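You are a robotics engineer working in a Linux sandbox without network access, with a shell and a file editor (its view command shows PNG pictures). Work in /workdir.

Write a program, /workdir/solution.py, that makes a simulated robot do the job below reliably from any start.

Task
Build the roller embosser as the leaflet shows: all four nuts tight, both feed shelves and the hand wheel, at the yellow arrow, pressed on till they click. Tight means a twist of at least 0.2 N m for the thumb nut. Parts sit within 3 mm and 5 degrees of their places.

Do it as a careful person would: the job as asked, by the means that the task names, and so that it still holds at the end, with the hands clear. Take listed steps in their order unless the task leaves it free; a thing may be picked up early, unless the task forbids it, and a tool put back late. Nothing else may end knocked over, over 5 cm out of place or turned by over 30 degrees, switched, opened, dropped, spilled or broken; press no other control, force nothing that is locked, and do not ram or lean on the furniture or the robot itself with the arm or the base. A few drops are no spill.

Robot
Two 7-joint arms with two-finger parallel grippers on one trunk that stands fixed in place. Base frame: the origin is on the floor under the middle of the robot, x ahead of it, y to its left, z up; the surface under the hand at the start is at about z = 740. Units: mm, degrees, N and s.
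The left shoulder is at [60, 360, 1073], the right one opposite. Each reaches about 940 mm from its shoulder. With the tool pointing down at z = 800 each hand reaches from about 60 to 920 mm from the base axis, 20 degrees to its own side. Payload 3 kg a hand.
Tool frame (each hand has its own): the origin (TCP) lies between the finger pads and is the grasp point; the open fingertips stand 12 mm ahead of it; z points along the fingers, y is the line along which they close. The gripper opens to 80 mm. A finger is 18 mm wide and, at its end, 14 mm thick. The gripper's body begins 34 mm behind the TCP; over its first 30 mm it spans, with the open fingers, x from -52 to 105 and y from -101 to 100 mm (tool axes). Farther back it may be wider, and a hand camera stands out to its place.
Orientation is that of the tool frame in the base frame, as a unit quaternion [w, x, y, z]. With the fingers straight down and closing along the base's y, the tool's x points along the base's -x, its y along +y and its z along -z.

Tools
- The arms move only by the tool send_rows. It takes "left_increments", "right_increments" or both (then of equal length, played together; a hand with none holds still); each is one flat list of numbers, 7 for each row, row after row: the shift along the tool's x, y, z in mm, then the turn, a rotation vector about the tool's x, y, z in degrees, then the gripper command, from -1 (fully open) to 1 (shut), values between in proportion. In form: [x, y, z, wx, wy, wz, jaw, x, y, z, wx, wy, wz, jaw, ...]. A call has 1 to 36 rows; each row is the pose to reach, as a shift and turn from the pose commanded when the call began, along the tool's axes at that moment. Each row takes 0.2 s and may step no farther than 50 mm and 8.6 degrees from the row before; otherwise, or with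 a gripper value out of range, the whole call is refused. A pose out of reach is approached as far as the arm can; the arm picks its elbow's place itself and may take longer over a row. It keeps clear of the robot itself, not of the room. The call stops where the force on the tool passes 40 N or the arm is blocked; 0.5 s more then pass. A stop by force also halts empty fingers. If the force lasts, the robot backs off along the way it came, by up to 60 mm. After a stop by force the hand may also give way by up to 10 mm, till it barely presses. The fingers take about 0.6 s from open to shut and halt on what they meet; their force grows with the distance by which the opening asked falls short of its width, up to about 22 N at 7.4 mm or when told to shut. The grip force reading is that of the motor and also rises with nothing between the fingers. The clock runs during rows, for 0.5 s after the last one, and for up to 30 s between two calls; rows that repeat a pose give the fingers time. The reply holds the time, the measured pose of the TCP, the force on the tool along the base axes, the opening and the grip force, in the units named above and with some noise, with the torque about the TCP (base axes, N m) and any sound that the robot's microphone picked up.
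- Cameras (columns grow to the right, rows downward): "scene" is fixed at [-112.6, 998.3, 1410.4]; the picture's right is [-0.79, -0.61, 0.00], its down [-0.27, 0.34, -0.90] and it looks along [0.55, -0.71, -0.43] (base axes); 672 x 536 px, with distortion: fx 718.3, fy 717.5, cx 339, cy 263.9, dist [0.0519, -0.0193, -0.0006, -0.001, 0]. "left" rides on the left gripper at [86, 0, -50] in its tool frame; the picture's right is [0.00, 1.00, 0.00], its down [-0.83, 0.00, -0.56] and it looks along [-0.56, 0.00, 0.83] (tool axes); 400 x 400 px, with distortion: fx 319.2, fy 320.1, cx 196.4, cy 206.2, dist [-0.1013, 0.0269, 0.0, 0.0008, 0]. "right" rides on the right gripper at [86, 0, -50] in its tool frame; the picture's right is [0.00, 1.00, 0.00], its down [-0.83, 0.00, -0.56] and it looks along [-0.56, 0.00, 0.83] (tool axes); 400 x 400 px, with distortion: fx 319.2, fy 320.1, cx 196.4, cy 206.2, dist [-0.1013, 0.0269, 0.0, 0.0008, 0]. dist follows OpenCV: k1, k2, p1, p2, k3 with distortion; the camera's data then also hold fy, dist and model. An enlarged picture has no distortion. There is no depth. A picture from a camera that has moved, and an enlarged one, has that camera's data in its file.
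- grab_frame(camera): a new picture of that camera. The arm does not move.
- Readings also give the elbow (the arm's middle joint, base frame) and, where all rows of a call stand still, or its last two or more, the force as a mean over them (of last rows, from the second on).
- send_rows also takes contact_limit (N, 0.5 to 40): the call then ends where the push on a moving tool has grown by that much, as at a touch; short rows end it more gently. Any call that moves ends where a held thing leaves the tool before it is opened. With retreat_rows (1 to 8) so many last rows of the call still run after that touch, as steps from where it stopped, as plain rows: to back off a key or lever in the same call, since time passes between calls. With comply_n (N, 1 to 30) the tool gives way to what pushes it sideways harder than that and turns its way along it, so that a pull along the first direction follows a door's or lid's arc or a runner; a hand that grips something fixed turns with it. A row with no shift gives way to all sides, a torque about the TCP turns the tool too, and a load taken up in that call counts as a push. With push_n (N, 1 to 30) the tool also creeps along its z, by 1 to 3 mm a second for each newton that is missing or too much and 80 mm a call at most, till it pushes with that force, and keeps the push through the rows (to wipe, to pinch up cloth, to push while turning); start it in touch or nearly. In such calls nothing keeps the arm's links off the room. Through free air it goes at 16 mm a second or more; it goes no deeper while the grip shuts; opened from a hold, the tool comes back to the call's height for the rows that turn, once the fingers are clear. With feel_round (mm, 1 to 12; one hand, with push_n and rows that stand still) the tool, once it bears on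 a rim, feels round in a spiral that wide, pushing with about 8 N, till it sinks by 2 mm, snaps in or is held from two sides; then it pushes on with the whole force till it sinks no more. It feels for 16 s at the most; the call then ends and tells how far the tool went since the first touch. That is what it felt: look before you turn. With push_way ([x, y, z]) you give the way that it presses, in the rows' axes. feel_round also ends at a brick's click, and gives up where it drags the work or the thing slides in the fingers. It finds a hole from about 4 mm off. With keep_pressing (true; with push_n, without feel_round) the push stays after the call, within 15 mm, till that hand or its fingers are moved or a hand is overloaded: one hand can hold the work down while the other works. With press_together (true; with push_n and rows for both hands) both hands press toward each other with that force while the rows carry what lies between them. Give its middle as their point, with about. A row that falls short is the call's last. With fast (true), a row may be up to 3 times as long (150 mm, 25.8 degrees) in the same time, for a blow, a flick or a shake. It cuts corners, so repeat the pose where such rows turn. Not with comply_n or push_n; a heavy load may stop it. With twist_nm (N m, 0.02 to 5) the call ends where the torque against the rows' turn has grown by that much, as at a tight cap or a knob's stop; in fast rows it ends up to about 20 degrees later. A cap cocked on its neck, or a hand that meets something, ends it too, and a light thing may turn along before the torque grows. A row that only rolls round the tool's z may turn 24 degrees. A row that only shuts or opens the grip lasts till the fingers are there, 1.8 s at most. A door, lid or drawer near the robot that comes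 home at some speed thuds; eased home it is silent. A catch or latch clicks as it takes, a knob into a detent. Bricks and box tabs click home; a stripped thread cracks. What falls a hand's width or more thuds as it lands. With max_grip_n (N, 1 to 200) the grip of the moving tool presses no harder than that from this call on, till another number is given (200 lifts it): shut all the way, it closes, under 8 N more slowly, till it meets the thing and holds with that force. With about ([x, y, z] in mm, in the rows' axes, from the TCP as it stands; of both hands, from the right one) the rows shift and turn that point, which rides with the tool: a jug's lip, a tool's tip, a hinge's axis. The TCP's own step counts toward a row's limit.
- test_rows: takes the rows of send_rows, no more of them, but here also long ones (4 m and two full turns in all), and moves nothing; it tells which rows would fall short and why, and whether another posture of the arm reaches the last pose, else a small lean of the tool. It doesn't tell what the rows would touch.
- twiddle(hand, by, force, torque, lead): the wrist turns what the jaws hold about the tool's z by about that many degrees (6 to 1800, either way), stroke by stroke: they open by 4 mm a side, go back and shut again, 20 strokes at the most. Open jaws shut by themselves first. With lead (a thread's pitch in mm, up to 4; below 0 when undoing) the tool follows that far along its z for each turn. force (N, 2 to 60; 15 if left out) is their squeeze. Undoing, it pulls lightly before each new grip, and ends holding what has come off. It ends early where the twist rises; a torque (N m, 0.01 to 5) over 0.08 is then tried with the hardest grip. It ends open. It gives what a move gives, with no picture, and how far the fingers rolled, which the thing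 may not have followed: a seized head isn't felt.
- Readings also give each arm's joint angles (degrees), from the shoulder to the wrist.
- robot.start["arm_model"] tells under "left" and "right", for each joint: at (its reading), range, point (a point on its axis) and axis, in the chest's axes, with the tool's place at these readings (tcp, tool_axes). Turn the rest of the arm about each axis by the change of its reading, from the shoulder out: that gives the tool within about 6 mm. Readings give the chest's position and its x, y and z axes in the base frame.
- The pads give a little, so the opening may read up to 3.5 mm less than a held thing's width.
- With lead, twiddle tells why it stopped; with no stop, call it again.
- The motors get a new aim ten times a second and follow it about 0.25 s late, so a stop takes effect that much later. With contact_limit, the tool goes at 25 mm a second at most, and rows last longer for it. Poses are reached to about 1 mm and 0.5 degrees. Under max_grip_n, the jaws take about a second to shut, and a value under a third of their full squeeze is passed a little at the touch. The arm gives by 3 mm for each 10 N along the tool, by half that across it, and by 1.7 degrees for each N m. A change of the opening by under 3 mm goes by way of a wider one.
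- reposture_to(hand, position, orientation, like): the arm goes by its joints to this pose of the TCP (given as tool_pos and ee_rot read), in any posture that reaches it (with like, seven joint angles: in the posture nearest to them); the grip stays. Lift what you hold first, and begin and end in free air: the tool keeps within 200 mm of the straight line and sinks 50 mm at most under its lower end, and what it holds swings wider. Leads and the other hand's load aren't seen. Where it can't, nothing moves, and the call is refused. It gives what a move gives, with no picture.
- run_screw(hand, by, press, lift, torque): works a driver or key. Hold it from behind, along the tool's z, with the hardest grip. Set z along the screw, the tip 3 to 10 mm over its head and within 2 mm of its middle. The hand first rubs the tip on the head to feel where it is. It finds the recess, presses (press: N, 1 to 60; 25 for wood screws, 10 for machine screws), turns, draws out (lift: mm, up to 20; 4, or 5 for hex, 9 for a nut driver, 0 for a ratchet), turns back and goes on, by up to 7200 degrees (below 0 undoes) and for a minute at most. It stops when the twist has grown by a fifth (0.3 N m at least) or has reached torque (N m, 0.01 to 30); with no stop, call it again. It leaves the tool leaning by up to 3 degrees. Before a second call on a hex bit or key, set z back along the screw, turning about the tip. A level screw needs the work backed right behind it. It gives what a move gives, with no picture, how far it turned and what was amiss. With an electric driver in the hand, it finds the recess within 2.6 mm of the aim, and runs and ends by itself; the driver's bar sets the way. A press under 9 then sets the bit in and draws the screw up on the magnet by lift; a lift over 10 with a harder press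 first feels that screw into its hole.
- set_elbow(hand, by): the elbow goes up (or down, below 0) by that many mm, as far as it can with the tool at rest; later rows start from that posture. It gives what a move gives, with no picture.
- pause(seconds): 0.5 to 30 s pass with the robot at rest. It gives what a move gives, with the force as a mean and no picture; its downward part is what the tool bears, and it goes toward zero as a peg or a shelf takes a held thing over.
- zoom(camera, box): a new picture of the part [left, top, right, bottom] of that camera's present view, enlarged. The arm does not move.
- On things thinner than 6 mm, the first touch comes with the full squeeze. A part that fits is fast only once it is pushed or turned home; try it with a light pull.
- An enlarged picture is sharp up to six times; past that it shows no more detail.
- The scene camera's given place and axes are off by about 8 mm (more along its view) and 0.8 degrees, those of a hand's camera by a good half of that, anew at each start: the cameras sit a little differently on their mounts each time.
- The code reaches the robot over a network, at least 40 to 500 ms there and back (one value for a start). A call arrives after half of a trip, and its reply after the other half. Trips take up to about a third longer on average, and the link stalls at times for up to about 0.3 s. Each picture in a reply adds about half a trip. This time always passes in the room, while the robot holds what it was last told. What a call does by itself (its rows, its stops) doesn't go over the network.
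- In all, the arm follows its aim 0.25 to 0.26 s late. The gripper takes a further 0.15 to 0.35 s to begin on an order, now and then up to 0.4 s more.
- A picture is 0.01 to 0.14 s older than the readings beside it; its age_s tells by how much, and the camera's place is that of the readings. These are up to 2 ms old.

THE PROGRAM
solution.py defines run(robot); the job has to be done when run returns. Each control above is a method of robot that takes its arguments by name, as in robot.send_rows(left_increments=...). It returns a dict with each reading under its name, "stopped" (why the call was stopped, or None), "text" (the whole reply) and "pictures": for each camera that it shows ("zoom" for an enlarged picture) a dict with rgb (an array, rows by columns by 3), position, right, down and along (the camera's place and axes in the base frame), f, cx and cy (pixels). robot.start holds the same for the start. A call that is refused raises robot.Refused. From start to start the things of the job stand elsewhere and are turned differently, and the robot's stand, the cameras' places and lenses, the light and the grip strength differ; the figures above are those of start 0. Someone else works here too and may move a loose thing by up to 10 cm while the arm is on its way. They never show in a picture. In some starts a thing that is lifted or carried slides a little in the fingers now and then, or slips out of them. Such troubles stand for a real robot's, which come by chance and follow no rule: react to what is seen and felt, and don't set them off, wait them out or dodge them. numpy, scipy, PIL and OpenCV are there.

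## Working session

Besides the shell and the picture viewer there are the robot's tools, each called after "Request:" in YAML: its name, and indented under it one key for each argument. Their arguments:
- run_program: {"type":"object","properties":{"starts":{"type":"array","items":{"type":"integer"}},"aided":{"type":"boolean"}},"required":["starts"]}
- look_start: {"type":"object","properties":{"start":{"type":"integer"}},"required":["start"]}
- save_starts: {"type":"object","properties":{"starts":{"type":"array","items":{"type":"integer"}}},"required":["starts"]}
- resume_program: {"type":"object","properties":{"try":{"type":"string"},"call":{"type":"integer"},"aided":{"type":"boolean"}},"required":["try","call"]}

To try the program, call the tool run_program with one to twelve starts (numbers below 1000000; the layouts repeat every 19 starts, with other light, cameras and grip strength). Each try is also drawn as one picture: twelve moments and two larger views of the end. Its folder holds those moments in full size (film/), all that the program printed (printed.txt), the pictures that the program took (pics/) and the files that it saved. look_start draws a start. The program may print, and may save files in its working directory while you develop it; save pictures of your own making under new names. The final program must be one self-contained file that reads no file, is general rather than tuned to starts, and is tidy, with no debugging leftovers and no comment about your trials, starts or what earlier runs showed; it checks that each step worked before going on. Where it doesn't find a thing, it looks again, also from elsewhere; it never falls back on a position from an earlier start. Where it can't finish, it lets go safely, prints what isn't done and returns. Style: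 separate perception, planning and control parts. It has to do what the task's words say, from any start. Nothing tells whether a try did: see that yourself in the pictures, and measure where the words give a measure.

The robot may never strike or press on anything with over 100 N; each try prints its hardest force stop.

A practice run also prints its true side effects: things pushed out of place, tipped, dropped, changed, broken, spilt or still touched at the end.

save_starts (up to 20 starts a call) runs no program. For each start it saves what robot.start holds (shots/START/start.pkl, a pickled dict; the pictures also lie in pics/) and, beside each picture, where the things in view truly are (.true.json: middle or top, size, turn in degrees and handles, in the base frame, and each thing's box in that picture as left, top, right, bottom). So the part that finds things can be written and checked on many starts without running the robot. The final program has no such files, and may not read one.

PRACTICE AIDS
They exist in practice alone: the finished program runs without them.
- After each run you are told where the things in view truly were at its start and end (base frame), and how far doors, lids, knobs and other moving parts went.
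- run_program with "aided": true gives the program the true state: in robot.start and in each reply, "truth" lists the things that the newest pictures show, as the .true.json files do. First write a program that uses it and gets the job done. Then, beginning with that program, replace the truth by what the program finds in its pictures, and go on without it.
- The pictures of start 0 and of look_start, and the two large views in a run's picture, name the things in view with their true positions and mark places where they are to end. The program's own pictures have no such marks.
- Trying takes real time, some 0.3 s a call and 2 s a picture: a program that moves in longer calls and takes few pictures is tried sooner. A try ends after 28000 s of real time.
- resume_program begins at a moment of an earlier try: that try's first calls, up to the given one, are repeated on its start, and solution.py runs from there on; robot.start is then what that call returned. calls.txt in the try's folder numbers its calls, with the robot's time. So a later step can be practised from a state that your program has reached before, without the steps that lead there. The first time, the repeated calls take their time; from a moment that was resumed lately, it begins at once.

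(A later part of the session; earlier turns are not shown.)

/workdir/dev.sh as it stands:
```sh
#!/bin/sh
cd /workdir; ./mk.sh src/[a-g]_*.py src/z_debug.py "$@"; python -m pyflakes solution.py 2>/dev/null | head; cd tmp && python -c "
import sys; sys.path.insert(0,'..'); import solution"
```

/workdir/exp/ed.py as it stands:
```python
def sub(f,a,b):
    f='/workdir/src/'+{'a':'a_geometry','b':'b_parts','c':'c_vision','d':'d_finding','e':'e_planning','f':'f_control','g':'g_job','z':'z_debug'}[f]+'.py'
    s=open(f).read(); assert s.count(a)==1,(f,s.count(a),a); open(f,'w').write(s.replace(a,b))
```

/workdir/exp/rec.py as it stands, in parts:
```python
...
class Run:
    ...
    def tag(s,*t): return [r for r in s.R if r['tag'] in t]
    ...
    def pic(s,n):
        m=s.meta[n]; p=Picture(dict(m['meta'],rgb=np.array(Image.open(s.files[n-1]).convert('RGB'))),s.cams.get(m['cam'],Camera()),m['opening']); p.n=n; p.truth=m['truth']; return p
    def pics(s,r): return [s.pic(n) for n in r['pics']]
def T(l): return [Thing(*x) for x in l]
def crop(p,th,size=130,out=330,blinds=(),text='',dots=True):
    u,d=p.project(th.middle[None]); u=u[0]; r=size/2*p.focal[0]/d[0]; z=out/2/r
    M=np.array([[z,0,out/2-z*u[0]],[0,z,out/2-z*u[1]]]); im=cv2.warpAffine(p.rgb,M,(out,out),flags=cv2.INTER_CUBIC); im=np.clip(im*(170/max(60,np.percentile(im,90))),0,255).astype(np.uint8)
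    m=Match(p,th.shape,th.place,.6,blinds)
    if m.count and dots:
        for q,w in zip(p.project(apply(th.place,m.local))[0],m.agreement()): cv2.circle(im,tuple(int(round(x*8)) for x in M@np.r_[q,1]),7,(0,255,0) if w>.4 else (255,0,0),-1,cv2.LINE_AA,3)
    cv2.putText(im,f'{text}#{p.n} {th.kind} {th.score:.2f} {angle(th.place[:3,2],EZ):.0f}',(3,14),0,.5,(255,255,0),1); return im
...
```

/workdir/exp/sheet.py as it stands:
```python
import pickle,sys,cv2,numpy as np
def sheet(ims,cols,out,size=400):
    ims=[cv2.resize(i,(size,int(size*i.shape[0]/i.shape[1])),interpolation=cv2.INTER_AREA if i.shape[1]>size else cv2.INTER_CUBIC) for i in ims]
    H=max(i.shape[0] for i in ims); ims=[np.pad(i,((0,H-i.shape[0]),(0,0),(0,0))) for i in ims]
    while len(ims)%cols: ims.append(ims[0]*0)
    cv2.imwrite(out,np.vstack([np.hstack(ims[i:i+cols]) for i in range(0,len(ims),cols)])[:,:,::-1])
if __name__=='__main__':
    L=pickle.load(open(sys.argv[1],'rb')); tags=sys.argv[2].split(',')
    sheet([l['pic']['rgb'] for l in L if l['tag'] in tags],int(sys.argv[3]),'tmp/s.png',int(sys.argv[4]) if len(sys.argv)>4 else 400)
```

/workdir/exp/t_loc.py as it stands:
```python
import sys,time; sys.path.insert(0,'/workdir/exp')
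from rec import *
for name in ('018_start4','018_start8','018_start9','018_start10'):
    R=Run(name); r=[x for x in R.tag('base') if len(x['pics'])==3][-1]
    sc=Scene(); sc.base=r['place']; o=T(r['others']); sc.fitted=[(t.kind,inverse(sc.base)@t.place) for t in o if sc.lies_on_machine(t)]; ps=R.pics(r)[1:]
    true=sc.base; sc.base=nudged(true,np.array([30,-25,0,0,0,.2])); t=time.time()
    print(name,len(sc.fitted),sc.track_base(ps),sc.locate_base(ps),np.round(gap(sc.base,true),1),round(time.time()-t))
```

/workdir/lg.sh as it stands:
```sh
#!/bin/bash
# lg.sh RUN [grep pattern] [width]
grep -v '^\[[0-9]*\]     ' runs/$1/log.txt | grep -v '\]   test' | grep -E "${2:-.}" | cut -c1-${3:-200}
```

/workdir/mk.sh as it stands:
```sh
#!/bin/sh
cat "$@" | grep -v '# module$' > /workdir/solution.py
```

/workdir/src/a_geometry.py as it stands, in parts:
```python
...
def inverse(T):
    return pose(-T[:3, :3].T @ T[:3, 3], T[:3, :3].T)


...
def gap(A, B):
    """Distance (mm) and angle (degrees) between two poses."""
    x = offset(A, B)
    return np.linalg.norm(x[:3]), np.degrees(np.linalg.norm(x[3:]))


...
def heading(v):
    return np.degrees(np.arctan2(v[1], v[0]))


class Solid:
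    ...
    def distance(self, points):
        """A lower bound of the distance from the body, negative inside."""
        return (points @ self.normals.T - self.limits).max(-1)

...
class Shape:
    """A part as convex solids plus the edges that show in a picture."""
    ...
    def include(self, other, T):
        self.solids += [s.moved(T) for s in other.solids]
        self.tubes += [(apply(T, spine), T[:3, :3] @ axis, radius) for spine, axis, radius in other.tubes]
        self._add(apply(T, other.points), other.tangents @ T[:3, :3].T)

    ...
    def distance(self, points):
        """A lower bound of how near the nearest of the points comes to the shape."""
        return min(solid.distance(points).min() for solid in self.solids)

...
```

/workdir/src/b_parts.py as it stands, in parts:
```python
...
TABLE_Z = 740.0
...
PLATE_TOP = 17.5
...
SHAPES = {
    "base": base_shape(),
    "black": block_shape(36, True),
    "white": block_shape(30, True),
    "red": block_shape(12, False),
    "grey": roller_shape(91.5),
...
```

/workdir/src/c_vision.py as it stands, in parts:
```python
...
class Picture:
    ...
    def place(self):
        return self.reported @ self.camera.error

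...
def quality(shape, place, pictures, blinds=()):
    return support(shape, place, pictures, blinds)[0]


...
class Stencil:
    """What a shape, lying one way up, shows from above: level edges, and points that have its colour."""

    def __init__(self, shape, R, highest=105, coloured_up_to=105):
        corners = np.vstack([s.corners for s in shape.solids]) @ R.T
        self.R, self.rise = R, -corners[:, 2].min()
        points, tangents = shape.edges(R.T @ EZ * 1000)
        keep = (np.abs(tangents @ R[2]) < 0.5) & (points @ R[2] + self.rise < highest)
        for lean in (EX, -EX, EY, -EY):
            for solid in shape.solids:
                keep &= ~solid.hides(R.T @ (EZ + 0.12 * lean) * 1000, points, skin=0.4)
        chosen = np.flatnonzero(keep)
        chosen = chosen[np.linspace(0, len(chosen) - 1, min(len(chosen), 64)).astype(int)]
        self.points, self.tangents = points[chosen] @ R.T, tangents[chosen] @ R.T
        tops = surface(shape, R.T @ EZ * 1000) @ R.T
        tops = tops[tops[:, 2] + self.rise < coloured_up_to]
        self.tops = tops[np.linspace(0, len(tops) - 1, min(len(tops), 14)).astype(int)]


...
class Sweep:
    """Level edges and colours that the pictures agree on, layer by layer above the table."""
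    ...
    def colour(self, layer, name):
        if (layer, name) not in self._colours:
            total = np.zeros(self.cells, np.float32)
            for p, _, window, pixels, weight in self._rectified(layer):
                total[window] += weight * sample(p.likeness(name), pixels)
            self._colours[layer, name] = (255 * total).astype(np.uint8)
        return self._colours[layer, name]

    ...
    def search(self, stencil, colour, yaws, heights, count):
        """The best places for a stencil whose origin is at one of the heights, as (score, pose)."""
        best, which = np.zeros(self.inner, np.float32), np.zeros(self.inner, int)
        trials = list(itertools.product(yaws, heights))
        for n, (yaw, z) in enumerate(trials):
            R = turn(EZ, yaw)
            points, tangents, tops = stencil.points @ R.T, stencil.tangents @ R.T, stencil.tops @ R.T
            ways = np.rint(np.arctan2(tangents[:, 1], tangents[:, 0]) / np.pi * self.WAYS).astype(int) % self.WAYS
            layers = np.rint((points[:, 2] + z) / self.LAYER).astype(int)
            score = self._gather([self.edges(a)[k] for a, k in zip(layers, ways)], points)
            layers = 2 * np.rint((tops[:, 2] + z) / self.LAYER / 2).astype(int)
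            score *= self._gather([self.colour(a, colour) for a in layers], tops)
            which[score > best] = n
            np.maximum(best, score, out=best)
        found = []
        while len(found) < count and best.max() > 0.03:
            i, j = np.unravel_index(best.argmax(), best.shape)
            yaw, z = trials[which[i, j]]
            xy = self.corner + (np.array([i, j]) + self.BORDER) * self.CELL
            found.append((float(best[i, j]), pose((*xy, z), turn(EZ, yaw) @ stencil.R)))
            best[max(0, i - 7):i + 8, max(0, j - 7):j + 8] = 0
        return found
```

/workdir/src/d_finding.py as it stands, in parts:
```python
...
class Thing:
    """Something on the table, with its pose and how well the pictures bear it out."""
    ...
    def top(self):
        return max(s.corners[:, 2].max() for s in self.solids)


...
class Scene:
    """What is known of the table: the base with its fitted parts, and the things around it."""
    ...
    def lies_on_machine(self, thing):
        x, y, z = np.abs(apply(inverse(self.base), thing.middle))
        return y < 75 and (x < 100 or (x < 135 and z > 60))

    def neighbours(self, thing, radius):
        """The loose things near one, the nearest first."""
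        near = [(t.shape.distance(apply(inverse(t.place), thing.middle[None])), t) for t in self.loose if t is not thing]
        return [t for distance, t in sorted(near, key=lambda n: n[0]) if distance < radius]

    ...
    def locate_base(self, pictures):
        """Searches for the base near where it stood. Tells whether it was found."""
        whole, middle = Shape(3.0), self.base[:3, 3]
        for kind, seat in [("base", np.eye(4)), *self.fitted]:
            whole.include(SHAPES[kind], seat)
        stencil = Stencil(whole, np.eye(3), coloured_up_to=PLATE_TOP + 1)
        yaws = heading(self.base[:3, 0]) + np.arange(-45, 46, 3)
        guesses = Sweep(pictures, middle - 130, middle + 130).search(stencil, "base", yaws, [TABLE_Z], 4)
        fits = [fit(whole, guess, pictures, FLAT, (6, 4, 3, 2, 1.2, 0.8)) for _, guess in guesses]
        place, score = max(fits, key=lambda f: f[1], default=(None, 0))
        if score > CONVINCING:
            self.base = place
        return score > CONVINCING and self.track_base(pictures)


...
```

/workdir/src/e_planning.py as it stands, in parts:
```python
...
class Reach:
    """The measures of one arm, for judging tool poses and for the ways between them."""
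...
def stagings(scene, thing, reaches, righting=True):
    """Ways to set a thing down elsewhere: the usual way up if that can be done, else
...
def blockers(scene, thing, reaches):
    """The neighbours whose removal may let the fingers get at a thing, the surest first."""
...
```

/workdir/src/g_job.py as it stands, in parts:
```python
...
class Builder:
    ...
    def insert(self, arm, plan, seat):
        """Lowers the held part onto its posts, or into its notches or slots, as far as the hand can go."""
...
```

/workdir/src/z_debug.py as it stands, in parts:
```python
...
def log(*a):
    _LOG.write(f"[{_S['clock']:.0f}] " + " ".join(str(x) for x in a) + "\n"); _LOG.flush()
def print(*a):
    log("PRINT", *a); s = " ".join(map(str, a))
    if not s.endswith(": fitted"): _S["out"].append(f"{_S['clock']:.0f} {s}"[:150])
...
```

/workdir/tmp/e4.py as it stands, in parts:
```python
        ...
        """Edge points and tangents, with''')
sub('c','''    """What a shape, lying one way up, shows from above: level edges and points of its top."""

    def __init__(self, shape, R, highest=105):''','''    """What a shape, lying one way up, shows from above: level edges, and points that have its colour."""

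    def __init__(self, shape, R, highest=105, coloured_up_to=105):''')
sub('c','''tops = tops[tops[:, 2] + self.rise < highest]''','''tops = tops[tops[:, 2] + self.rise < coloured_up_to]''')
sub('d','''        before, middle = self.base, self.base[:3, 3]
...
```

```bash
cd /workdir; cat > exp/t_loc2.py <<'EOF'
import sys,time; sys.path.insert(0,'/workdir/exp')
from rec import *
ims=[]
for name in ('018_start8','018_start9'):
    R=Run(name); r=[x for x in R.tag('base') if len(x['pics'])==3][-1]
    sc=Scene(); sc.base=r['place']; o=T(r['others']); sc.fitted=[(t.kind,inverse(sc.base)@t.place) for t in o if sc.lies_on_machine(t)]; ps=R.pics(r)[1:]
    whole, middle = Shape(3.0), sc.base[:3, 3]
    for kind, seat in [("base", np.eye(4)), *sc.fitted]: whole.include(SHAPES[kind], seat)
    st = Stencil(whole, np.eye(3), coloured_up_to=PLATE_TOP + 1)
    g = Sweep(ps, middle - 130, middle + 130).search(st, "base", heading(sc.base[:3, 0]) + np.arange(-45, 46, 3), [TABLE_Z], 4)
    print([(round(s,2),np.round(gap(x,sc.base))) for s,x in g], quality(whole,sc.base,ps))
    ims+=[p.rgb for p in ps]
sheet(ims,4,'tmp/a.png',300)
EOF
python exp/t_loc2.py
```

```text
[(0.04, array([18.,  6.])), (0.04, array([130.,   3.])), (0.03, array([33.,  3.]))] 0.5571534851677785
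[(0.04, array([25.,  3.])), (0.04, array([34.,  3.])), (0.03, array([88.,  0.])), (0.03, array([92.,  6.]))] 0.49236216543175726
```

View /workdir/tmp/a.png

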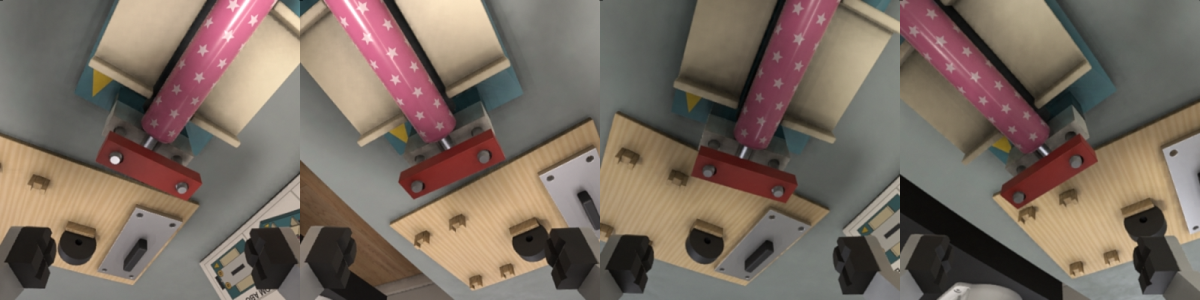

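```bash
cd /workdir; cat > tmp/e5.py <<'EOF'
import sys; sys.path.insert(0,'/workdir/exp')
from ed import sub
sub('c','''    """What a shape, lying one way up, shows from above: level edges, and points that have its colour."""

    def __init__(self, shape, R, highest=105, coloured_up_to=105):''','''    """What a shape, lying one way up, shows from above: level edges and points of its top."""

    def __init__(self, shape, R, highest=105):''')
sub('c','''tops = tops[tops[:, 2] + self.rise < coloured_up_to]''','''tops = tops[tops[:, 2] + self.rise < highest]''')
sub('c','''        """The best places for a stencil whose origin is at one of the heights, as (score, pose)."""
''','''        """The best places for a stencil whose origin is at one of the heights, as (score, pose).
        The colour is one name, or one for each point of the stencil's top."""
        colours = [colour] * len(stencil.tops) if isinstance(colour, str) else colour
''')
sub('c','''[self.colour(a, colour) for a in layers]''','''[self.colour(a, c) for a, c in zip(layers, colours)]''')
sub('d','''        whole, middle = Shape(3.0), self.base[:3, 3]
        for kind, seat in [("base", np.eye(4)), *self.fitted]:
            whole.include(SHAPES[kind], seat)
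        stencil = Stencil(whole, np.eye(3), coloured_up_to=PLATE_TOP + 1)
''','''        whole, middle = Shape(3.0), self.base[:3, 3]
        parts = [Thing(kind, seat) for kind, seat in [("base", np.eye(4)), *self.fitted]]
        for part in parts:
            whole.include(part.shape, part.place)
        stencil = Stencil(whole, np.eye(3))
        colours = [min(parts, key=lambda t: min(s.distance(p) for s in t.solids)).kind for p in stencil.tops]
''')
sub('d','''search(stencil, "base", yaws, [TABLE_Z], 4)''','''search(stencil, colours, yaws, [TABLE_Z], 4)''')
EOF
python tmp/e5.py; python exp/t_loc.py; ./dev.sh
```

```text
018_start4 8 False True [0.3 0. ] 5
018_start8 10 False False [39.1 11.5] 5
018_start9 10 False True [0.2 0.1] 4
018_start10 8 False True [0.4 0.1] 4
```

Request:
run_program:
  starts: [1,2,3,5,7,12,15,16]
  aided: true

```text
start 1: the program ran to its end; ended at 1757 s after 980 calls; force stops 0; side effects: none; picture: runs/019_start1/film.png
truly, at the start (base frame, mm): embosser base middle [536.0, 10.0, 800.0], turned -89.0 degrees; black foot block middle [683.0, 375.0, 766.0], turned -173.0 degrees; white bearing block middle [602.0, 443.0, 755.0], turned -127.0 degrees; red pressure block middle [379.0, 444.0, 746.0], turned -144.0 degrees; black foot block middle [681.0, -51.0, 758.0], turned 177.0 degrees; white bearing block middle [755.0, 250.0, 755.0], turned 120.0 degrees; red pressure block middle [517.0, 375.0, 754.0], turned -141.0 degrees; grey rubber roller middle [409.0, -263.0, 767.0], turned -180.0 degrees; pink star roller middle [474.0, -274.0, 767.0], turned -180.0 degrees; bridge plate middle [705.0, -337.0, 760.0], turned -92.0 degrees; cream feed shelf middle [364.0, 346.0, 773.0], turned 83.0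 degrees; cream feed shelf middle [394.0, -51.0, 773.0], turned -120.0 degrees; thumb nut middle [668.0, 292.0, 756.0], turned 120.0 degrees; thumb nut middle [615.0, 190.0, 756.0], turned 80.0 degrees; thumb nut middle [539.0, 295.0, 756.0], turned -89.0 degrees; thumb nut middle [498.0, 147.0, 756.0], turned -76.0 degrees
truly, at the end (base frame, mm): embosser base middle [530.0, 6.0, 800.0], turned -92.0 degrees; black foot block middle [533.0, 85.0, 776.0], turned -92.0 degrees; white bearing block middle [533.0, 86.0, 809.0], turned -92.0 degrees; red pressure block middle [532.0, 86.0, 830.0], turned -92.0 degrees; black foot block middle [527.0, -74.0, 776.0], turned 88.0 degrees; white bearing block middle [527.0, -74.0, 809.0], turned 88.0 degrees; red pressure block middle [527.0, -74.0, 830.0], turned -92.0 degrees; grey rubber roller middle [530.0, 5.0, 788.0], turned 178.0 degrees; pink star roller middle [529.0, -4.0, 819.0], turned 178.0 degrees; bridge plate middle [529.0, 5.0, 850.0], turned -92.0 degrees; cream feed shelf middle [573.0, 5.0, 783.0], turned 88.0 degrees; cream feed shelf middle [487.0, 7.0, 783.0], turned 88.0 degrees; thumb nut middle [501.0, -73.0, 859.0], turned 112.0 degrees; thumb nut middle [616.0, 191.0, 756.0], turned 80.0 degrees; thumb nut middle [540.0, 296.0, 756.0], turned -89.0 degrees; thumb nut middle [499.0, 148.0, 756.0], turned -76.0 degrees
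1418 thumb nut: it is stuck
1478 thumb nut: it is stuck
1536 thumb nut: it is stuck
1583 thumb nut: it is stuck
1637 thumb nut: it is stuck
1690 thumb nut: it is stuck
1749 thumb nut: it is stuck
1757 Not finished: thumb nut: it did not work in 12 attempts. Still to fit: 4 x thumb nut, 1 x hand wheel. | 1757s sim, 1738s real, 126 pics

start 2: the program did not end by itself; ended at 373 s after 255 calls; force stops 0; side effects: none; picture: runs/019_start2/film.png
truly, at the start (base frame, mm): embosser base middle [490.0, 0.0, 800.0], turned -90.0 degrees; black foot block middle [295.0, 344.0, 758.0], turned 173.0 degrees; white bearing block middle [629.0, 307.0, 763.0], turned -18.0 degrees; red pressure block middle [648.0, 19.0, 746.0], turned -35.0 degrees; black foot block middle [363.0, 117.0, 763.0], turned 51.0 degrees; white bearing block middle [537.0, 188.0, 763.0], turned -16.0 degrees; red pressure block middle [608.0, 428.0, 746.0], turned 115.0 degrees; grey rubber roller middle [356.0, -294.0, 767.0], turned -177.0 degrees; pink star roller middle [422.0, -302.0, 767.0], turned -177.0 degrees; bridge plate middle [592.0, -235.0, 762.0], turned -93.0 degrees; cream feed shelf middle [377.0, 323.0, 781.0], turned -90.0 degrees; cream feed shelf middle [481.0, 386.0, 777.0], turned 106.0 degrees; thumb nut middle [712.0, 294.0, 748.0], turned -22.0 degrees; thumb nut middle [650.0, 160.0, 749.0], turned -114.0 degrees; thumb nut middle [610.0, 228.0, 756.0], turned -116.0 degrees; thumb nut middle [442.0, 175.0, 756.0], turned 90.0 degrees
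truly, at the end (base frame, mm): embosser base middle [490.0, 0.0, 800.0], turned -90.0 degrees; black foot block middle [490.0, 81.0, 776.0], turned 90.0 degrees; white bearing block middle [629.0, 307.0, 763.0], turned -18.0 degrees; red pressure block middle [648.0, 19.0, 746.0], turned -35.0 degrees; black foot block middle [381.0, 128.0, 757.0], turned 90.0 degrees; white bearing block middle [537.0, 188.0, 763.0], turned -16.0 degrees; red pressure block middle [608.0, 428.0, 746.0], turned 115.0 degrees; grey rubber roller middle [356.0, -294.0, 767.0], turned -177.0 degrees; pink star roller middle [422.0, -302.0, 767.0], turned -177.0 degrees; bridge plate middle [592.0, -235.0, 762.0], turned -93.0 degrees; cream feed shelf middle [377.0, 323.0, 781.0], turned -90.0 degrees; cream feed shelf middle [481.0, 386.0, 777.0], turned 106.0 degrees; thumb nut middle [712.0, 294.0, 748.0], turned -22.0 degrees; thumb nut middle [650.0, 160.0, 749.0], turned -114.0 degrees; thumb nut middle [610.0, 228.0, 756.0], turned -116.0 degrees; thumb nut middle [442.0, 175.0, 756.0], turned 90.0 degrees

start 3: the program ran to its end; ended at 759 s after 449 calls; force stops 0; side effects: none; picture: runs/019_start3/film.png
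truly, at the start (base frame, mm): embosser base middle [441.0, -209.0, 800.0], turned -90.0 degrees; black foot block middle [494.0, 184.0, 766.0], turned -90.0 degrees; white bearing block middle [301.0, -140.0, 755.0], turned -145.0 degrees; red pressure block middle [665.0, 82.0, 746.0], turned -83.0 degrees; black foot block middle [489.0, 94.0, 766.0], turned -81.0 degrees; white bearing block middle [447.0, -40.0, 763.0], turned 150.0 degrees; red pressure block middle [320.0, 128.0, 754.0], turned 121.0 degrees; grey rubber roller middle [311.0, -461.0, 767.0], turned 180.0 degrees; pink star roller middle [376.0, -472.0, 767.0], turned 180.0 degrees; bridge plate middle [550.0, -485.0, 762.0], turned 80.0 degrees; cream feed shelf middle [302.0, 261.0, 773.0], turned -30.0 degrees; cream feed shelf middle [286.0, 16.0, 781.0], turned 96.0 degrees; thumb nut middle [607.0, -144.0, 748.0], turned 112.0 degrees; thumb nut middle [580.0, -231.0, 748.0], turned 109.0 degrees; thumb nut middle [533.0, -30.0, 756.0], turned -177.0 degrees; thumb nut middle [392.0, -25.0, 756.0], turned 90.0 degrees
truly, at the end (base frame, mm): embosser base middle [441.0, -209.0, 800.0], turned -90.0 degrees; black foot block middle [442.0, -289.0, 776.0], turned 90.0 degrees; white bearing block middle [301.0, -140.0, 755.0], turned -145.0 degrees; red pressure block middle [665.0, 82.0, 746.0], turned -83.0 degrees; black foot block middle [440.0, -129.0, 776.0], turned 90.0 degrees; white bearing block middle [447.0, -40.0, 763.0], turned 151.0 degrees; red pressure block middle [320.0, 128.0, 754.0], turned 121.0 degrees; grey rubber roller middle [311.0, -461.0, 767.0], turned 180.0 degrees; pink star roller middle [376.0, -472.0, 767.0], turned 180.0 degrees; bridge plate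 middle [550.0, -485.0, 762.0], turned 80.0 degrees; cream feed shelf middle [302.0, 261.0, 773.0], turned -30.0 degrees; cream feed shelf middle [286.0, 16.0, 781.0], turned 96.0 degrees; thumb nut middle [607.0, -144.0, 748.0], turned 112.0 degrees; thumb nut middle [580.0, -231.0, 748.0], turned 109.0 degrees; thumb nut middle [533.0, -30.0, 756.0], turned -177.0 degrees; thumb nut middle [392.0, -25.0, 756.0], turned 90.0 degrees
519 grey roller: the arm fell short of its way
557 grey roller: the arm fell short of its way
595 grey roller: the arm fell short of its way
634 grey roller: the arm fell short of its way
672 grey roller: the arm fell short of its way
711 grey roller: the arm fell short of its way
750 grey roller: the arm fell short of its way
759 Not finished: grey roller: it did not work in 12 attempts. Still to fit: 1 x grey roller, 2 x white bearing block, 1 x pink roller, 2 x feed shelf | 759s sim, 734s real, 71 pics

start 5: the program ran to its end; ended at 3123 s after 1003 calls; force stops 2, the hardest at 40 N; side effects: none; picture: runs/019_start5/film.png
truly, at the start (base frame, mm): embosser base middle [490.0, -100.0, 800.0], turned -90.0 degrees; black foot block middle [703.0, 295.0, 758.0], turned -126.0 degrees; white bearing block middle [745.0, 181.0, 755.0], turned -151.0 degrees; red pressure block middle [506.0, 334.0, 746.0], turned -134.0 degrees; black foot block middle [625.0, 13.0, 758.0], turned -96.0 degrees; white bearing block middle [361.0, -98.0, 755.0], turned -175.0 degrees; red pressure block middle [483.0, 255.0, 754.0], turned -90.0 degrees; grey rubber roller middle [362.0, -403.0, 767.0], turned -172.0 degrees; pink star roller middle [428.0, -406.0, 767.0], turned -172.0 degrees; bridge plate middle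 [592.0, -371.0, 762.0], turned -82.0 degrees; cream feed shelf middle [335.0, 228.0, 777.0], turned 154.0 degrees; cream feed shelf middle [342.0, 51.0, 773.0], turned 131.0 degrees; thumb nut middle [640.0, -44.0, 748.0], turned -109.0 degrees; thumb nut middle [584.0, 107.0, 756.0], turned -40.0 degrees; thumb nut middle [480.0, 90.0, 756.0], turned -103.0 degrees; thumb nut middle [444.0, 41.0, 756.0], turned 56.0 degrees
truly, at the end (base frame, mm): embosser base middle [469.0, -101.0, 800.0], turned -93.0 degrees; black foot block middle [474.0, -20.0, 776.0], turned -93.0 degrees; white bearing block middle [464.0, -181.0, 809.0], turned 86.0 degrees; red pressure block middle [474.0, -21.0, 830.0], turned -93.0 degrees; black foot block middle [465.0, -181.0, 776.0], turned 87.0 degrees; white bearing block middle [474.0, -20.0, 809.0], turned -93.0 degrees; red pressure block middle [464.0, -180.0, 830.0], turned 86.0 degrees; grey rubber roller middle [470.0, -100.0, 788.0], turned 176.0 degrees; pink star roller middle [469.0, -113.0, 819.0], turned 176.0 degrees; bridge plate middle [468.0, -101.0, 850.0], turned -93.0 degrees; cream feed shelf middle [426.0, -98.0, 783.0], turned 87.0 degrees; cream feed shelf middle [512.0, -103.0, 783.0], turned 87.0 degrees; thumb nut middle [448.0, -19.0, 852.0], turned -80.0 degrees; thumb nut middle [490.0, -182.0, 852.0], turned -82.0 degrees; thumb nut middle [438.0, -179.0, 852.0], turned 160.0 degrees; thumb nut middle [500.0, -22.0, 852.0], turned -8.0 degrees
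2989 thumb nut: the hand met something on its way
3010 thumb nut: the hand met something on its way
3030 thumb nut: the hand met something on its way
3052 thumb nut: the hand met something on its way
3073 thumb nut: the hand met something on its way
3095 thumb nut: the hand met something on its way
3115 thumb nut: the hand met something on its way
3123 Not finished: thumb nut: it did not work in 12 attempts. Still to fit: 1 x hand wheel. | 3123s sim, 3625s real, 114 pics

start 7: the program ran to its end; ended at 2750 s after 965 calls; force stops 0; side effects: none; picture: runs/019_start7/film.png
truly, at the start (base frame, mm): embosser base middle [448.0, -156.0, 800.0], turned -81.0 degrees; black foot block middle [593.0, -101.0, 758.0], turned -111.0 degrees; white bearing block middle [572.0, 175.0, 763.0], turned 140.0 degrees; red pressure block middle [321.0, -85.0, 746.0], turned -15.0 degrees; black foot block middle [296.0, 121.0, 758.0], turned -13.0 degrees; white bearing block middle [695.0, 236.0, 755.0], turned -157.0 degrees; red pressure block middle [595.0, 319.0, 746.0], turned 172.0 degrees; grey rubber roller middle [361.0, -410.0, 767.0], turned -180.0 degrees; pink star roller middle [426.0, -421.0, 767.0], turned -180.0 degrees; bridge plate middle [646.0, -485.0, 762.0], turned 8.0 degrees; cream feed shelf middle [453.0, 156.0, 781.0], turned 153.0 degrees; cream feed shelf middle [387.0, 34.0, 781.0], turned 88.0 degrees; thumb nut middle [674.0, 77.0, 748.0], turned -70.0 degrees; thumb nut middle [562.0, 94.0, 756.0], turned 36.0 degrees; thumb nut middle [487.0, -5.0, 756.0], turned -151.0 degrees; thumb nut middle [455.0, 62.0, 756.0], turned -162.0 degrees
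truly, at the end (base frame, mm): embosser base middle [443.0, -154.0, 800.0], turned -83.0 degrees; white bearing block middle [452.0, -233.0, 809.0], turned 97.0 degrees; red pressure block middle [433.0, -74.0, 830.0], turned -83.0 degrees; black foot block middle [433.0, -74.0, 776.0], turned -83.0 degrees; white bearing block middle [432.0, -74.0, 809.0], turned 97.0 degrees; red pressure block middle [453.0, -232.0, 830.0], turned 97.0 degrees; grey rubber roller middle [443.0, -154.0, 788.0], turned -172.0 degrees; pink star roller middle [443.0, -164.0, 819.0], turned -173.0 degrees; bridge plate middle [443.0, -154.0, 850.0], turned 97.0 degrees; cream feed shelf middle [400.0, -159.0, 783.0], turned 97.0 degrees; cream feed shelf middle [485.0, -148.0, 783.0], turned -83.0 degrees; thumb nut middle [427.0, -236.0, 852.0], turned -131.0 degrees; thumb nut middle [458.0, -71.0, 852.0], turned -15.0 degrees; thumb nut middle [407.0, -78.0, 852.0], turned -179.0 degrees; thumb nut middle [479.0, -230.0, 852.0], turned 154.0 degrees; black hand wheel middle [456.0, -260.0, 819.0], turned -173.0 degrees
852 red pressure block: setting it down elsewhere for a better grip
1129 thumb nut: it has been moved
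2750 The embosser is built. | 2750s sim, 2905s real, 123 pics

start 12: the program ran to its end; ended at 1438 s after 681 calls; force stops 1, the hardest at 50 N; side effects: em table1 on the floor; picture: runs/019_start12/film.png
truly, at the start (base frame, mm): embosser base middle [581.0, -40.0, 800.0], turned -88.0 degrees; black foot block middle [657.0, 299.0, 766.0], turned -15.0 degrees; white bearing block middle [404.0, 201.0, 755.0], turned -164.0 degrees; red pressure block middle [514.0, 153.0, 754.0], turned -164.0 degrees; black foot block middle [724.0, 423.0, 758.0], turned 46.0 degrees; white bearing block middle [482.0, 390.0, 755.0], turned 62.0 degrees; red pressure block middle [430.0, 46.0, 746.0], turned -86.0 degrees; grey rubber roller middle [465.0, -307.0, 767.0], turned 172.0 degrees; pink star roller middle [528.0, -327.0, 767.0], turned 172.0 degrees; bridge plate middle [695.0, -338.0, 762.0], turned -98.0 degrees; cream feed shelf middle [837.0, 221.0, 773.0], turned -16.0 degrees; cream feed shelf middle [432.0, -82.0, 773.0], turned -57.0 degrees; thumb nut middle [754.0, 92.0, 752.0], turned 90.0 degrees; thumb nut middle [665.0, 135.0, 756.0], turned 140.0 degrees; thumb nut middle [595.0, 160.0, 756.0], turned -149.0 degrees; thumb nut middle [572.0, 225.0, 756.0], turned 54.0 degrees
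truly, at the end (base frame, mm): embosser base middle [581.0, -40.0, 800.0], turned -88.0 degrees; black foot block middle [583.0, -121.0, 776.0], turned 92.0 degrees; white bearing block middle [583.0, -120.0, 809.0], turned 92.0 degrees; red pressure block middle [514.0, 153.0, 754.0], turned -164.0 degrees; black foot block middle [579.0, 40.0, 776.0], turned 92.0 degrees; white bearing block middle [578.0, 40.0, 809.0], turned 92.0 degrees; red pressure block middle [430.0, 46.0, 746.0], turned -86.0 degrees; grey rubber roller middle [581.0, -42.0, 788.0], turned -178.0 degrees; pink star roller middle [581.0, -51.0, 819.0], turned -178.0 degrees; bridge plate middle [695.0, -338.0, 762.0], turned -98.0 degrees; cream feed shelf middle [627.0, -39.0, 786.0], turned -89.0 degrees; thumb nut middle [754.0, 92.0, 752.0], turned 90.0 degrees; thumb nut middle [665.0, 135.0, 756.0], turned 140.0 degrees; thumb nut middle [595.0, 160.0, 756.0], turned -149.0 degrees; thumb nut middle [572.0, 225.0, 756.0], turned 54.0 degrees; black hand wheel middle [605.0, -326.0, 775.0], turned 172.0 degrees
846 feed shelf: it doesn't show in its place
971 feed shelf: the hand met something on its way
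1069 feed shelf: the arm fell short of its way
1438 Not finished: no further feed shelf was found. Still to fit: 2 x feed shelf, 2 x red pressure block, 1 x bridge plate, 4 x thumb nut, 1 x hand wh | 1438s sim, 1313s real, 107 pics

start 15: the program ran to its end; ended at 1314 s after 758 calls; force stops 0; side effects: em pad2 on the floor; picture: runs/019_start15/film.png
truly, at the start (base frame, mm): embosser base middle [557.0, -76.0, 800.0], turned -177.0 degrees; black foot block middle [748.0, 223.0, 766.0], turned 150.0 degrees; white bearing block middle [834.0, 190.0, 755.0], turned -24.0 degrees; red pressure block middle [791.0, 384.0, 746.0], turned 139.0 degrees; black foot block middle [654.0, 205.0, 766.0], turned -91.0 degrees; white bearing block middle [544.0, 250.0, 763.0], turned -6.0 degrees; red pressure block middle [469.0, 200.0, 750.0], turned -175.0 degrees; grey rubber roller middle [509.0, -371.0, 767.0], turned -173.0 degrees; pink star roller middle [575.0, -374.0, 767.0], turned -173.0 degrees; bridge plate middle [740.0, -344.0, 762.0], turned -83.0 degrees; cream feed shelf middle [513.0, 372.0, 777.0], turned -40.0 degrees; cream feed shelf middle [504.0, 85.0, 777.0], turned -74.0 degrees; thumb nut middle [754.0, 77.0, 752.0], turned -64.0 degrees; thumb nut middle [707.0, 151.0, 756.0], turned -115.0 degrees; thumb nut middle [648.0, 125.0, 756.0], turned 90.0 degrees; thumb nut middle [592.0, 125.0, 756.0], turned 90.0 degrees
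truly, at the end (base frame, mm): embosser base middle [557.0, -76.0, 800.0], turned -177.0 degrees; black foot block middle [637.0, -71.0, 776.0], turned -177.0 degrees; white bearing block middle [477.0, -81.0, 809.0], turned 3.0 degrees; red pressure block middle [477.0, -81.0, 830.0], turned -177.0 degrees; black foot block middle [477.0, -80.0, 776.0], turned -177.0 degrees; white bearing block middle [637.0, -72.0, 809.0], turned 3.0 degrees; red pressure block middle [300.0, 208.0, 6.0], turned 150.0 degrees; grey rubber roller middle [555.0, -75.0, 788.0], turned 93.0 degrees; pink star roller middle [546.0, -77.0, 819.0], turned 93.0 degrees; bridge plate middle [740.0, -344.0, 762.0], turned -83.0 degrees; cream feed shelf middle [560.0, -119.0, 783.0], turned -176.0 degrees; cream feed shelf middle [555.0, -33.0, 783.0], turned 3.0 degrees; thumb nut middle [754.0, 77.0, 752.0], turned -64.0 degrees; thumb nut middle [707.0, 151.0, 756.0], turned -115.0 degrees; thumb nut middle [648.0, 125.0, 756.0], turned 90.0 degrees; thumb nut middle [592.0, 125.0, 756.0], turned 90.0 degrees
459 white bearing block: it doesn't sit in its place
946 red pressure block: setting it down elsewhere for a better grip
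1027 red pressure block: it is not where it was seen
1314 Not finished: no further red pressure block was found. Still to fit: 1 x red pressure block, 1 x bridge plate, 4 x thumb nut, 1 x hand wheel. | 1314s sim, 1262s real, 118 pics

start 16: the program ran to its end; ended at 3092 s after 1062 calls; force stops 0; side effects: none; picture: runs/019_start16/film.png
truly, at the start (base frame, mm): embosser base middle [559.0, -53.0, 800.0], turned 103.0 degrees; black foot block middle [605.0, 422.0, 758.0], turned -75.0 degrees; white bearing block middle [709.0, 176.0, 763.0], turned -5.0 degrees; red pressure block middle [803.0, 257.0, 746.0], turned 122.0 degrees; black foot block middle [890.0, 351.0, 758.0], turned 14.0 degrees; white bearing block middle [570.0, 265.0, 763.0], turned -60.0 degrees; red pressure block middle [686.0, 333.0, 754.0], turned 74.0 degrees; grey rubber roller middle [469.0, -342.0, 767.0], turned -175.0 degrees; pink star roller middle [535.0, -347.0, 767.0], turned -175.0 degrees; bridge plate middle [682.0, -412.0, 762.0], turned 174.0 degrees; cream feed shelf middle [442.0, 344.0, 777.0], turned 90.0 degrees; cream feed shelf middle [434.0, 150.0, 781.0], turned 112.0 degrees; thumb nut middle [743.0, -63.0, 748.0], turned 97.0 degrees; thumb nut middle [666.0, 151.0, 756.0], turned -87.0 degrees; thumb nut middle [598.0, 125.0, 756.0], turned 90.0 degrees; thumb nut middle [517.0, 121.0, 756.0], turned 116.0 degrees
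truly, at the end (base frame, mm): embosser base middle [555.0, -52.0, 800.0], turned 98.0 degrees; black foot block middle [544.0, 28.0, 776.0], turned 98.0 degrees; white bearing block middle [544.0, 28.0, 809.0], turned -82.0 degrees; red pressure block middle [566.0, -131.0, 830.0], turned -82.0 degrees; white bearing block middle [567.0, -131.0, 809.0], turned 99.0 degrees; red pressure block middle [544.0, 28.0, 830.0], turned -82.0 degrees; grey rubber roller middle [556.0, -53.0, 788.0], turned -172.0 degrees; pink star roller middle [554.0, -41.0, 819.0], turned 9.0 degrees; bridge plate middle [556.0, -52.0, 850.0], turned -82.0 degrees; cream feed shelf middle [597.0, -45.0, 783.0], turned 98.0 degrees; cream feed shelf middle [512.0, -58.0, 783.0], turned 98.0 degrees; thumb nut middle [592.0, -127.0, 852.0], turned 137.0 degrees; thumb nut middle [569.0, 31.0, 852.0], turned -133.0 degrees; thumb nut middle [518.0, 24.0, 852.0], turned 48.0 degrees; thumb nut middle [541.0, -135.0, 852.0], turned 20.0 degrees; black hand wheel middle [540.0, 54.0, 819.0], turned 9.0 degrees
195 black foot block: setting it down elsewhere for a better grip
807 red pressure block: setting it down elsewhere for a better grip
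934 red pressure block: it slipped out of the fingers
1045 red pressure block: it slipped out of the fingers
3092 The embosser is built. | 3092s sim, 3561s real, 132 pics
```

```bash
cd /workdir; cat > raw.sh <<'EOF'
#!/bin/bash
# raw.sh RUN FROM TO [width] : raw log without settles/joints/tests
awk -F'[][]' -v a=$2 -v b=$3 '$2>=a && $2<=b' runs/$1/log.txt | grep -v '\]   test' | grep -vE 'send . 1  .* j +$' | sed -E "s/ j \[[^]]*\]//; s/'contact_limit'/cl/; s/'comply_n'/co/; s/^\[([0-9]+)\] +/\1 /; s/, /,/g" | cut -c1-${4:-170}
EOF
chmod +x raw.sh; tail -5 runs/019_start2/log.txt | cut -c1-250; cat runs/019_start2/printed.txt | tail; tail -3 runs/019_start2/calls.txt | cut -c1-300; ls -la runs/019_start2 | head -20; ./lg.sh 019_start2 . 220 | awk -F'[][]' '$2>250'
```

```text
[373]     send l 1  [410.4, 157.2, 897.8] F [-1.2, 0.3, 0.1] w 79.9 j   
[373] FIND 1s {'black': 1} [41, 42] black 0.59 [381, 129, 757] t78
[373] AGAIN black 1s [41, 42] 0.59 [381.2, 128.6, 756.6] y-90.2 t78.3 d[-0.0, 0.2, 0.2][0.2, 0.2, 0.2] TRUE[381.0, 128.0, 757.0] y90.0 t78
[373] PLAN 0s None
[373] PLAN 1s None
253 372.0 s send_rows
254 372.8 s send_rows
255 372.9 s grab_frame
total 1628
drwxr-xr-x  4 agent agent    4096 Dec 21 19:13 .
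drwxr-xr-x 40 agent agent    4096 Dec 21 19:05 ..
-rw-r--r--  1 agent agent    5482 Jan  1  1970 calls.txt
drwxr-xr-x  2 agent agent    4096 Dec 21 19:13 film
-rw-r--r--  1 agent agent 1313454 Jan  1  1970 film.png
-rw-r--r--  1 agent agent   18949 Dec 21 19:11 log.txt
drwxr-xr-x  2 agent agent    4096 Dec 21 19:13 pics
-rw-r--r--  1 agent agent       0 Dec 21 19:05 printed.txt
-rw-r--r--  1 agent agent  191716 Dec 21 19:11 rec.pkl
-rw-r--r--  1 agent agent  106280 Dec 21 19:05 solution.py
[255] HELD black 31 0.85 [-1.3, -0.6, -1.1][-0.1, -1.0, -0.1] [490.1, 80.4, 887.8] y-89.5 t0.7 TRUE[490.0, 81.0, 887.0] y91.0 t0
[255] BASE [31] True 0.75 [0.3, -0.2, -0.1][0.0, 0.0, -0.1] [490.1, -0.1, 740.0] y-90.0 t0.0 TRUE[490.0, 0.0, 800.0] y-90.0 t0
[267] BASE [32] True 0.74 [0.2, -0.1, -0.0][0.0, -0.0, -0.0] [490.2, -0.2, 740.0] y-90.0 t0.0 TRUE[490.0, 0.0, 800.0] y-90.0 t0
[267] SEAT black [32] 0.65 [-0.5, -0.2, -0.0][0.2, -0.1, -0.2] [490.1, 80.3, 775.7] y-90.2 t0.2 TRUE[490.0, 81.0, 776.0] y90.0 t0
[267] PRINT black foot block: fitted
[284] AGAIN black 0s [33, 34] 0.78 [363.3, 116.7, 762.6] y50.7 t10.0 d[0.9, 1.1, -1.9][3.0, -2.4, -0.7] TRUE[363.0, 117.0, 763.0] y51.0 t10
[284] PLAN 0s black arm1 w20/38 lean 10>0 to [490.2, -80.2, 775.8] y-90.0 t0.0 grasp[0.0, 0.0, 10.0]
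[296] CONF 35 [0.1, -0.2, -0.1][-0.1, -0.2, 0.3] TRUE[363.0, 117.0, 763.0] y51.0 t10
[330] FIND 5s {'black': 1} [36, 37, 38] black 0.67 [381, 128, 756] t78
[330] PRINT black foot block: it slipped out of the fingers
[354] BASE [39, 40] True 0.71 [-1.2, 0.6, 0.1][-0.0, 0.0, -0.0] [489.0, 0.4, 740.0] y-90.0 t0.0 TRUE[490.0, 0.0, 800.0] y-90.0 t0
[373] FIND 1s {'black': 1} [41, 42] black 0.59 [381, 129, 757] t78
[373] AGAIN black 1s [41, 42] 0.59 [381.2, 128.6, 756.6] y-90.2 t78.3 d[-0.0, 0.2, 0.2][0.2, 0.2, 0.2] TRUE[381.0, 128.0, 757.0] y90.0 t78
[373] PLAN 0s None
[373] PLAN 1s None
```

```bash
cd /workdir; ./lg.sh 019_start1 'PRINT' 100 | sed -n '9,14p'; ./raw.sh 019_start1 $(./lg.sh 019_start1 'HELD nut' | head -1 | awk -F'[][]' '{print $2}') $(./lg.sh 019_start1 'PRINT thumb' | head -1 | awk -F'[][]' '{print $2}') 260
```

```text
[835] PRINT feed shelf: fitted
[909] PRINT red pressure block: fitted
[975] PRINT red pressure block: fitted
[1057] PRINT bridge plate: fitted
[1159] PRINT thumb nut: it doesn't sit in its place
[1238] PRINT thumb nut: it is stuck
1111 HELD nut 90 0.9 [-1.2,-0.1,0.6][0.2,-2.1,0.0] [511.9,-70.4,875.0] y-88.4 t2.1 TRUE[512.0,-68.0,878.0] y92.0 t1
1111 BASE [90] True 0.82 [0.3,0.4,-0.1][0.0,-0.0,0.0] [535.4,11.6,739.8] y-88.5 t0.0 TRUE[536.0,10.0,800.0] y-89.0 t0
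1113 send l 3  [512.1,-67.1,883.8] F [-0.8,0.9,-0.6] w 25.2  
1116 send l 7 {cl: 10.0,co: 2} [512.7,-67.0,874.1] F [0.3,-0.5,0.4] w 25.2 STOP row 7: changed 
1118 send l 3 {cl: 9.2,co: 2} [512.8,-67.1,874.1] F [-0.1,0.2,1.1] w 25.2 STOP row 3: changed 
1119 send l 3 {cl: 8.5,co: 2} [513.0,-67.3,874.1] F [0.2,-0.7,0.5] w 25.2 STOP row 3: changed 
1126 send l 36 {'push_n': 8,'feel_round': 4} [511.6,-71.5,864.9] F [0.2,-0.9,-0.5] w 25.2 STOP row 30: it sank and bears again,or is held from two sides the left tool went since the first touch: [-1.7,-3.9,-9.2]
1129 send l 3  [511.0,-69.6,866.2] F [-0.8,0.0,-0.5] w 40.2  
1151 twid l 0 {'by': 360,'force': 20,'torque': 0.3,'lead': 2.0} [511.1,-68.1,865.2] F [-0.6,0.7,-0.1] w 40.2  fingers rolled: 360.0 | strokes: 3
1153 send l 21  [511.9,-67.4,864.8] F [0.2,-0.8,-0.2] w 40.2  
1158 send l 3  [512.0,-68.4,891.1] F [1.0,0.5,-0.6] w 35.2  
1159 BASE [91] True 0.74 [0.8,-0.3,0.0][0.0,0.0,-0.0] [536.1,11.3,739.8] y-88.6 t0.0 TRUE[536.0,10.0,800.0] y-89.0 t0
1159 SEAT nut [91] 0.7 [-1.2,0.6,5.2][-0.8,-1.0,0.0] [512.7,-68.2,856.7] y-88.6 t1.2 TRUE[511.0,-70.0,858.0] y92.0 t0
1159 BASE [91] True 0.74 [0.0,-0.0,0.0][0.0,0.0,-0.0] [536.1,11.3,739.8] y-88.6 t0.0 TRUE[536.0,10.0,800.0] y-89.0 t0
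1159 SEAT nut [91] 0.7 [-1.2,0.6,5.1][-0.8,-1.0,0.0] [512.7,-68.2,856.7] y-88.6 t1.2 TRUE[511.0,-70.0,858.0] y92.0 t0
1159 PRINT thumb nut: it doesn't sit in its place
```

```bash
cd /workdir; awk -F'[][]' '$2>=1150 && $2<=1160' runs/019_start1/log.txt | cut -c1-260 | head -12; cat > tmp/t2.py <<'EOF'
import sys,time,resource; sys.path.insert(0,'/workdir/exp')
from rec import *
R=Run('019_start2'); r=R.tag('noplan')[-1]; sc=Scene(); sc.base=r['base']; sc.fitted=r['fitted']; sc.furniture=T(r['furniture']); sc.loose=T(r['loose']); sc.cradles=T(r['cradles'])
th=[t for t in sc.loose if t.kind=='black'][0]; rs=[Reach(1),Reach(-1)]
print([(t.kind,t.middle.round()) for t in sc.neighbours(th,140)], th.place.round(2))
t=time.time()
for o in blockers(sc,th,rs):
    print(o.kind,o.middle.round(),time.time()-t, resource.getrusage(0).ru_maxrss//1000); 
    print(next(stagings(sc,o,rs),None) is not None,time.time()-t); break
print(time.time()-t, resource.getrusage(0).ru_maxrss//1000)
sheet([crop(R.pic(n),th,220,400) for n in (41,42)],2,'tmp/a.png',400)
EOF
timeout 500 python tmp/t2.py; free -m
```

```text
[1151]     twid l 0 {'by': 360, 'force': 20, 'torque': 0.3, 'lead': 2.0} [511.1, -68.1, 865.2] F [-0.6, 0.7, -0.1] w 40.2 j [-5, 44, 54, 108, -46, 51, -196]  fingers rolled: 360.0 | strokes: 3
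[1153]     send l 21  [511.9, -67.4, 864.8] F [0.2, -0.8, -0.2] w 40.2 j [-20, 87, 88, 105, -88, 87, -208]  
[1154]     send l 1  [511.7, -67.5, 864.6] F [0.6, -0.1, -0.1] w 40.2 j   
[1156]     send l 1  [511.7, -67.5, 864.6] F [-0.5, 0.5, 0.0] w 35.2 j   
[1158]     send l 3  [512.0, -68.4, 891.1] F [1.0, 0.5, -0.6] w 35.2 j [-20, 89, 92, 105, -88, 92, -208]  
[1159]     send l 1  [512.0, -68.4, 891.1] F [0.7, 0.0, -0.4] w 35.2 j   
[1159] BASE [91] True 0.74 [0.8, -0.3, 0.0][0.0, 0.0, -0.0] [536.1, 11.3, 739.8] y-88.6 t0.0 TRUE[536.0, 10.0, 800.0] y-89.0 t0
[1159] SEAT nut [91] 0.7 [-1.2, 0.6, 5.2][-0.8, -1.0, 0.0] [512.7, -68.2, 856.7] y-88.6 t1.2 TRUE[511.0, -70.0, 858.0] y92.0 t0
[1159]   test left hort: row 2, 3, 4 (row 2: joint 7 at its end (1 is at the shoulder); short by 24.0 mm and 43.0 degrees; another postur
[1159]   test left hort: row 2, 3, 4, 5 (row 2: joint 7 at its end (1 is at the shoulder); short by 18.0 mm and 48.0 degrees; another pos
[1159]   test left hort: row 2, 3 (row 2: joint 7 at its end (1 is at the shoulder); short by 36.0 mm and 35.0 degrees; another posture o
[1159]   test left hort: row 2, 3, 4, 5, 6 (row 2: joint 7 at its end (1 is at the shoulder); short by 12.0 mm and 41.0 degrees; another 
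[('nut', array([442., 174., 756.])), ('white', array([537., 187., 763.]))] [[-0.0000e+00  9.2000e-01  4.0000e-01  3.8117e+02]
 [-2.2000e-01 -3.9000e-01  8.9000e-01  1.2865e+02]
 [ 9.8000e-01 -9.0000e-02  2.0000e-01  7.5661e+02]
 [ 0.0000e+00  0.0000e+00  0.0000e+00  1.0000e+00]]
nut [442. 174. 756.] 4.143757104873657 186
True 13.326000213623047
13.326038122177124 666
               total        used        free      shared  buff/cache   available
Mem:            3991         485        3455          13         306        3506
Swap:              0           0           0
```

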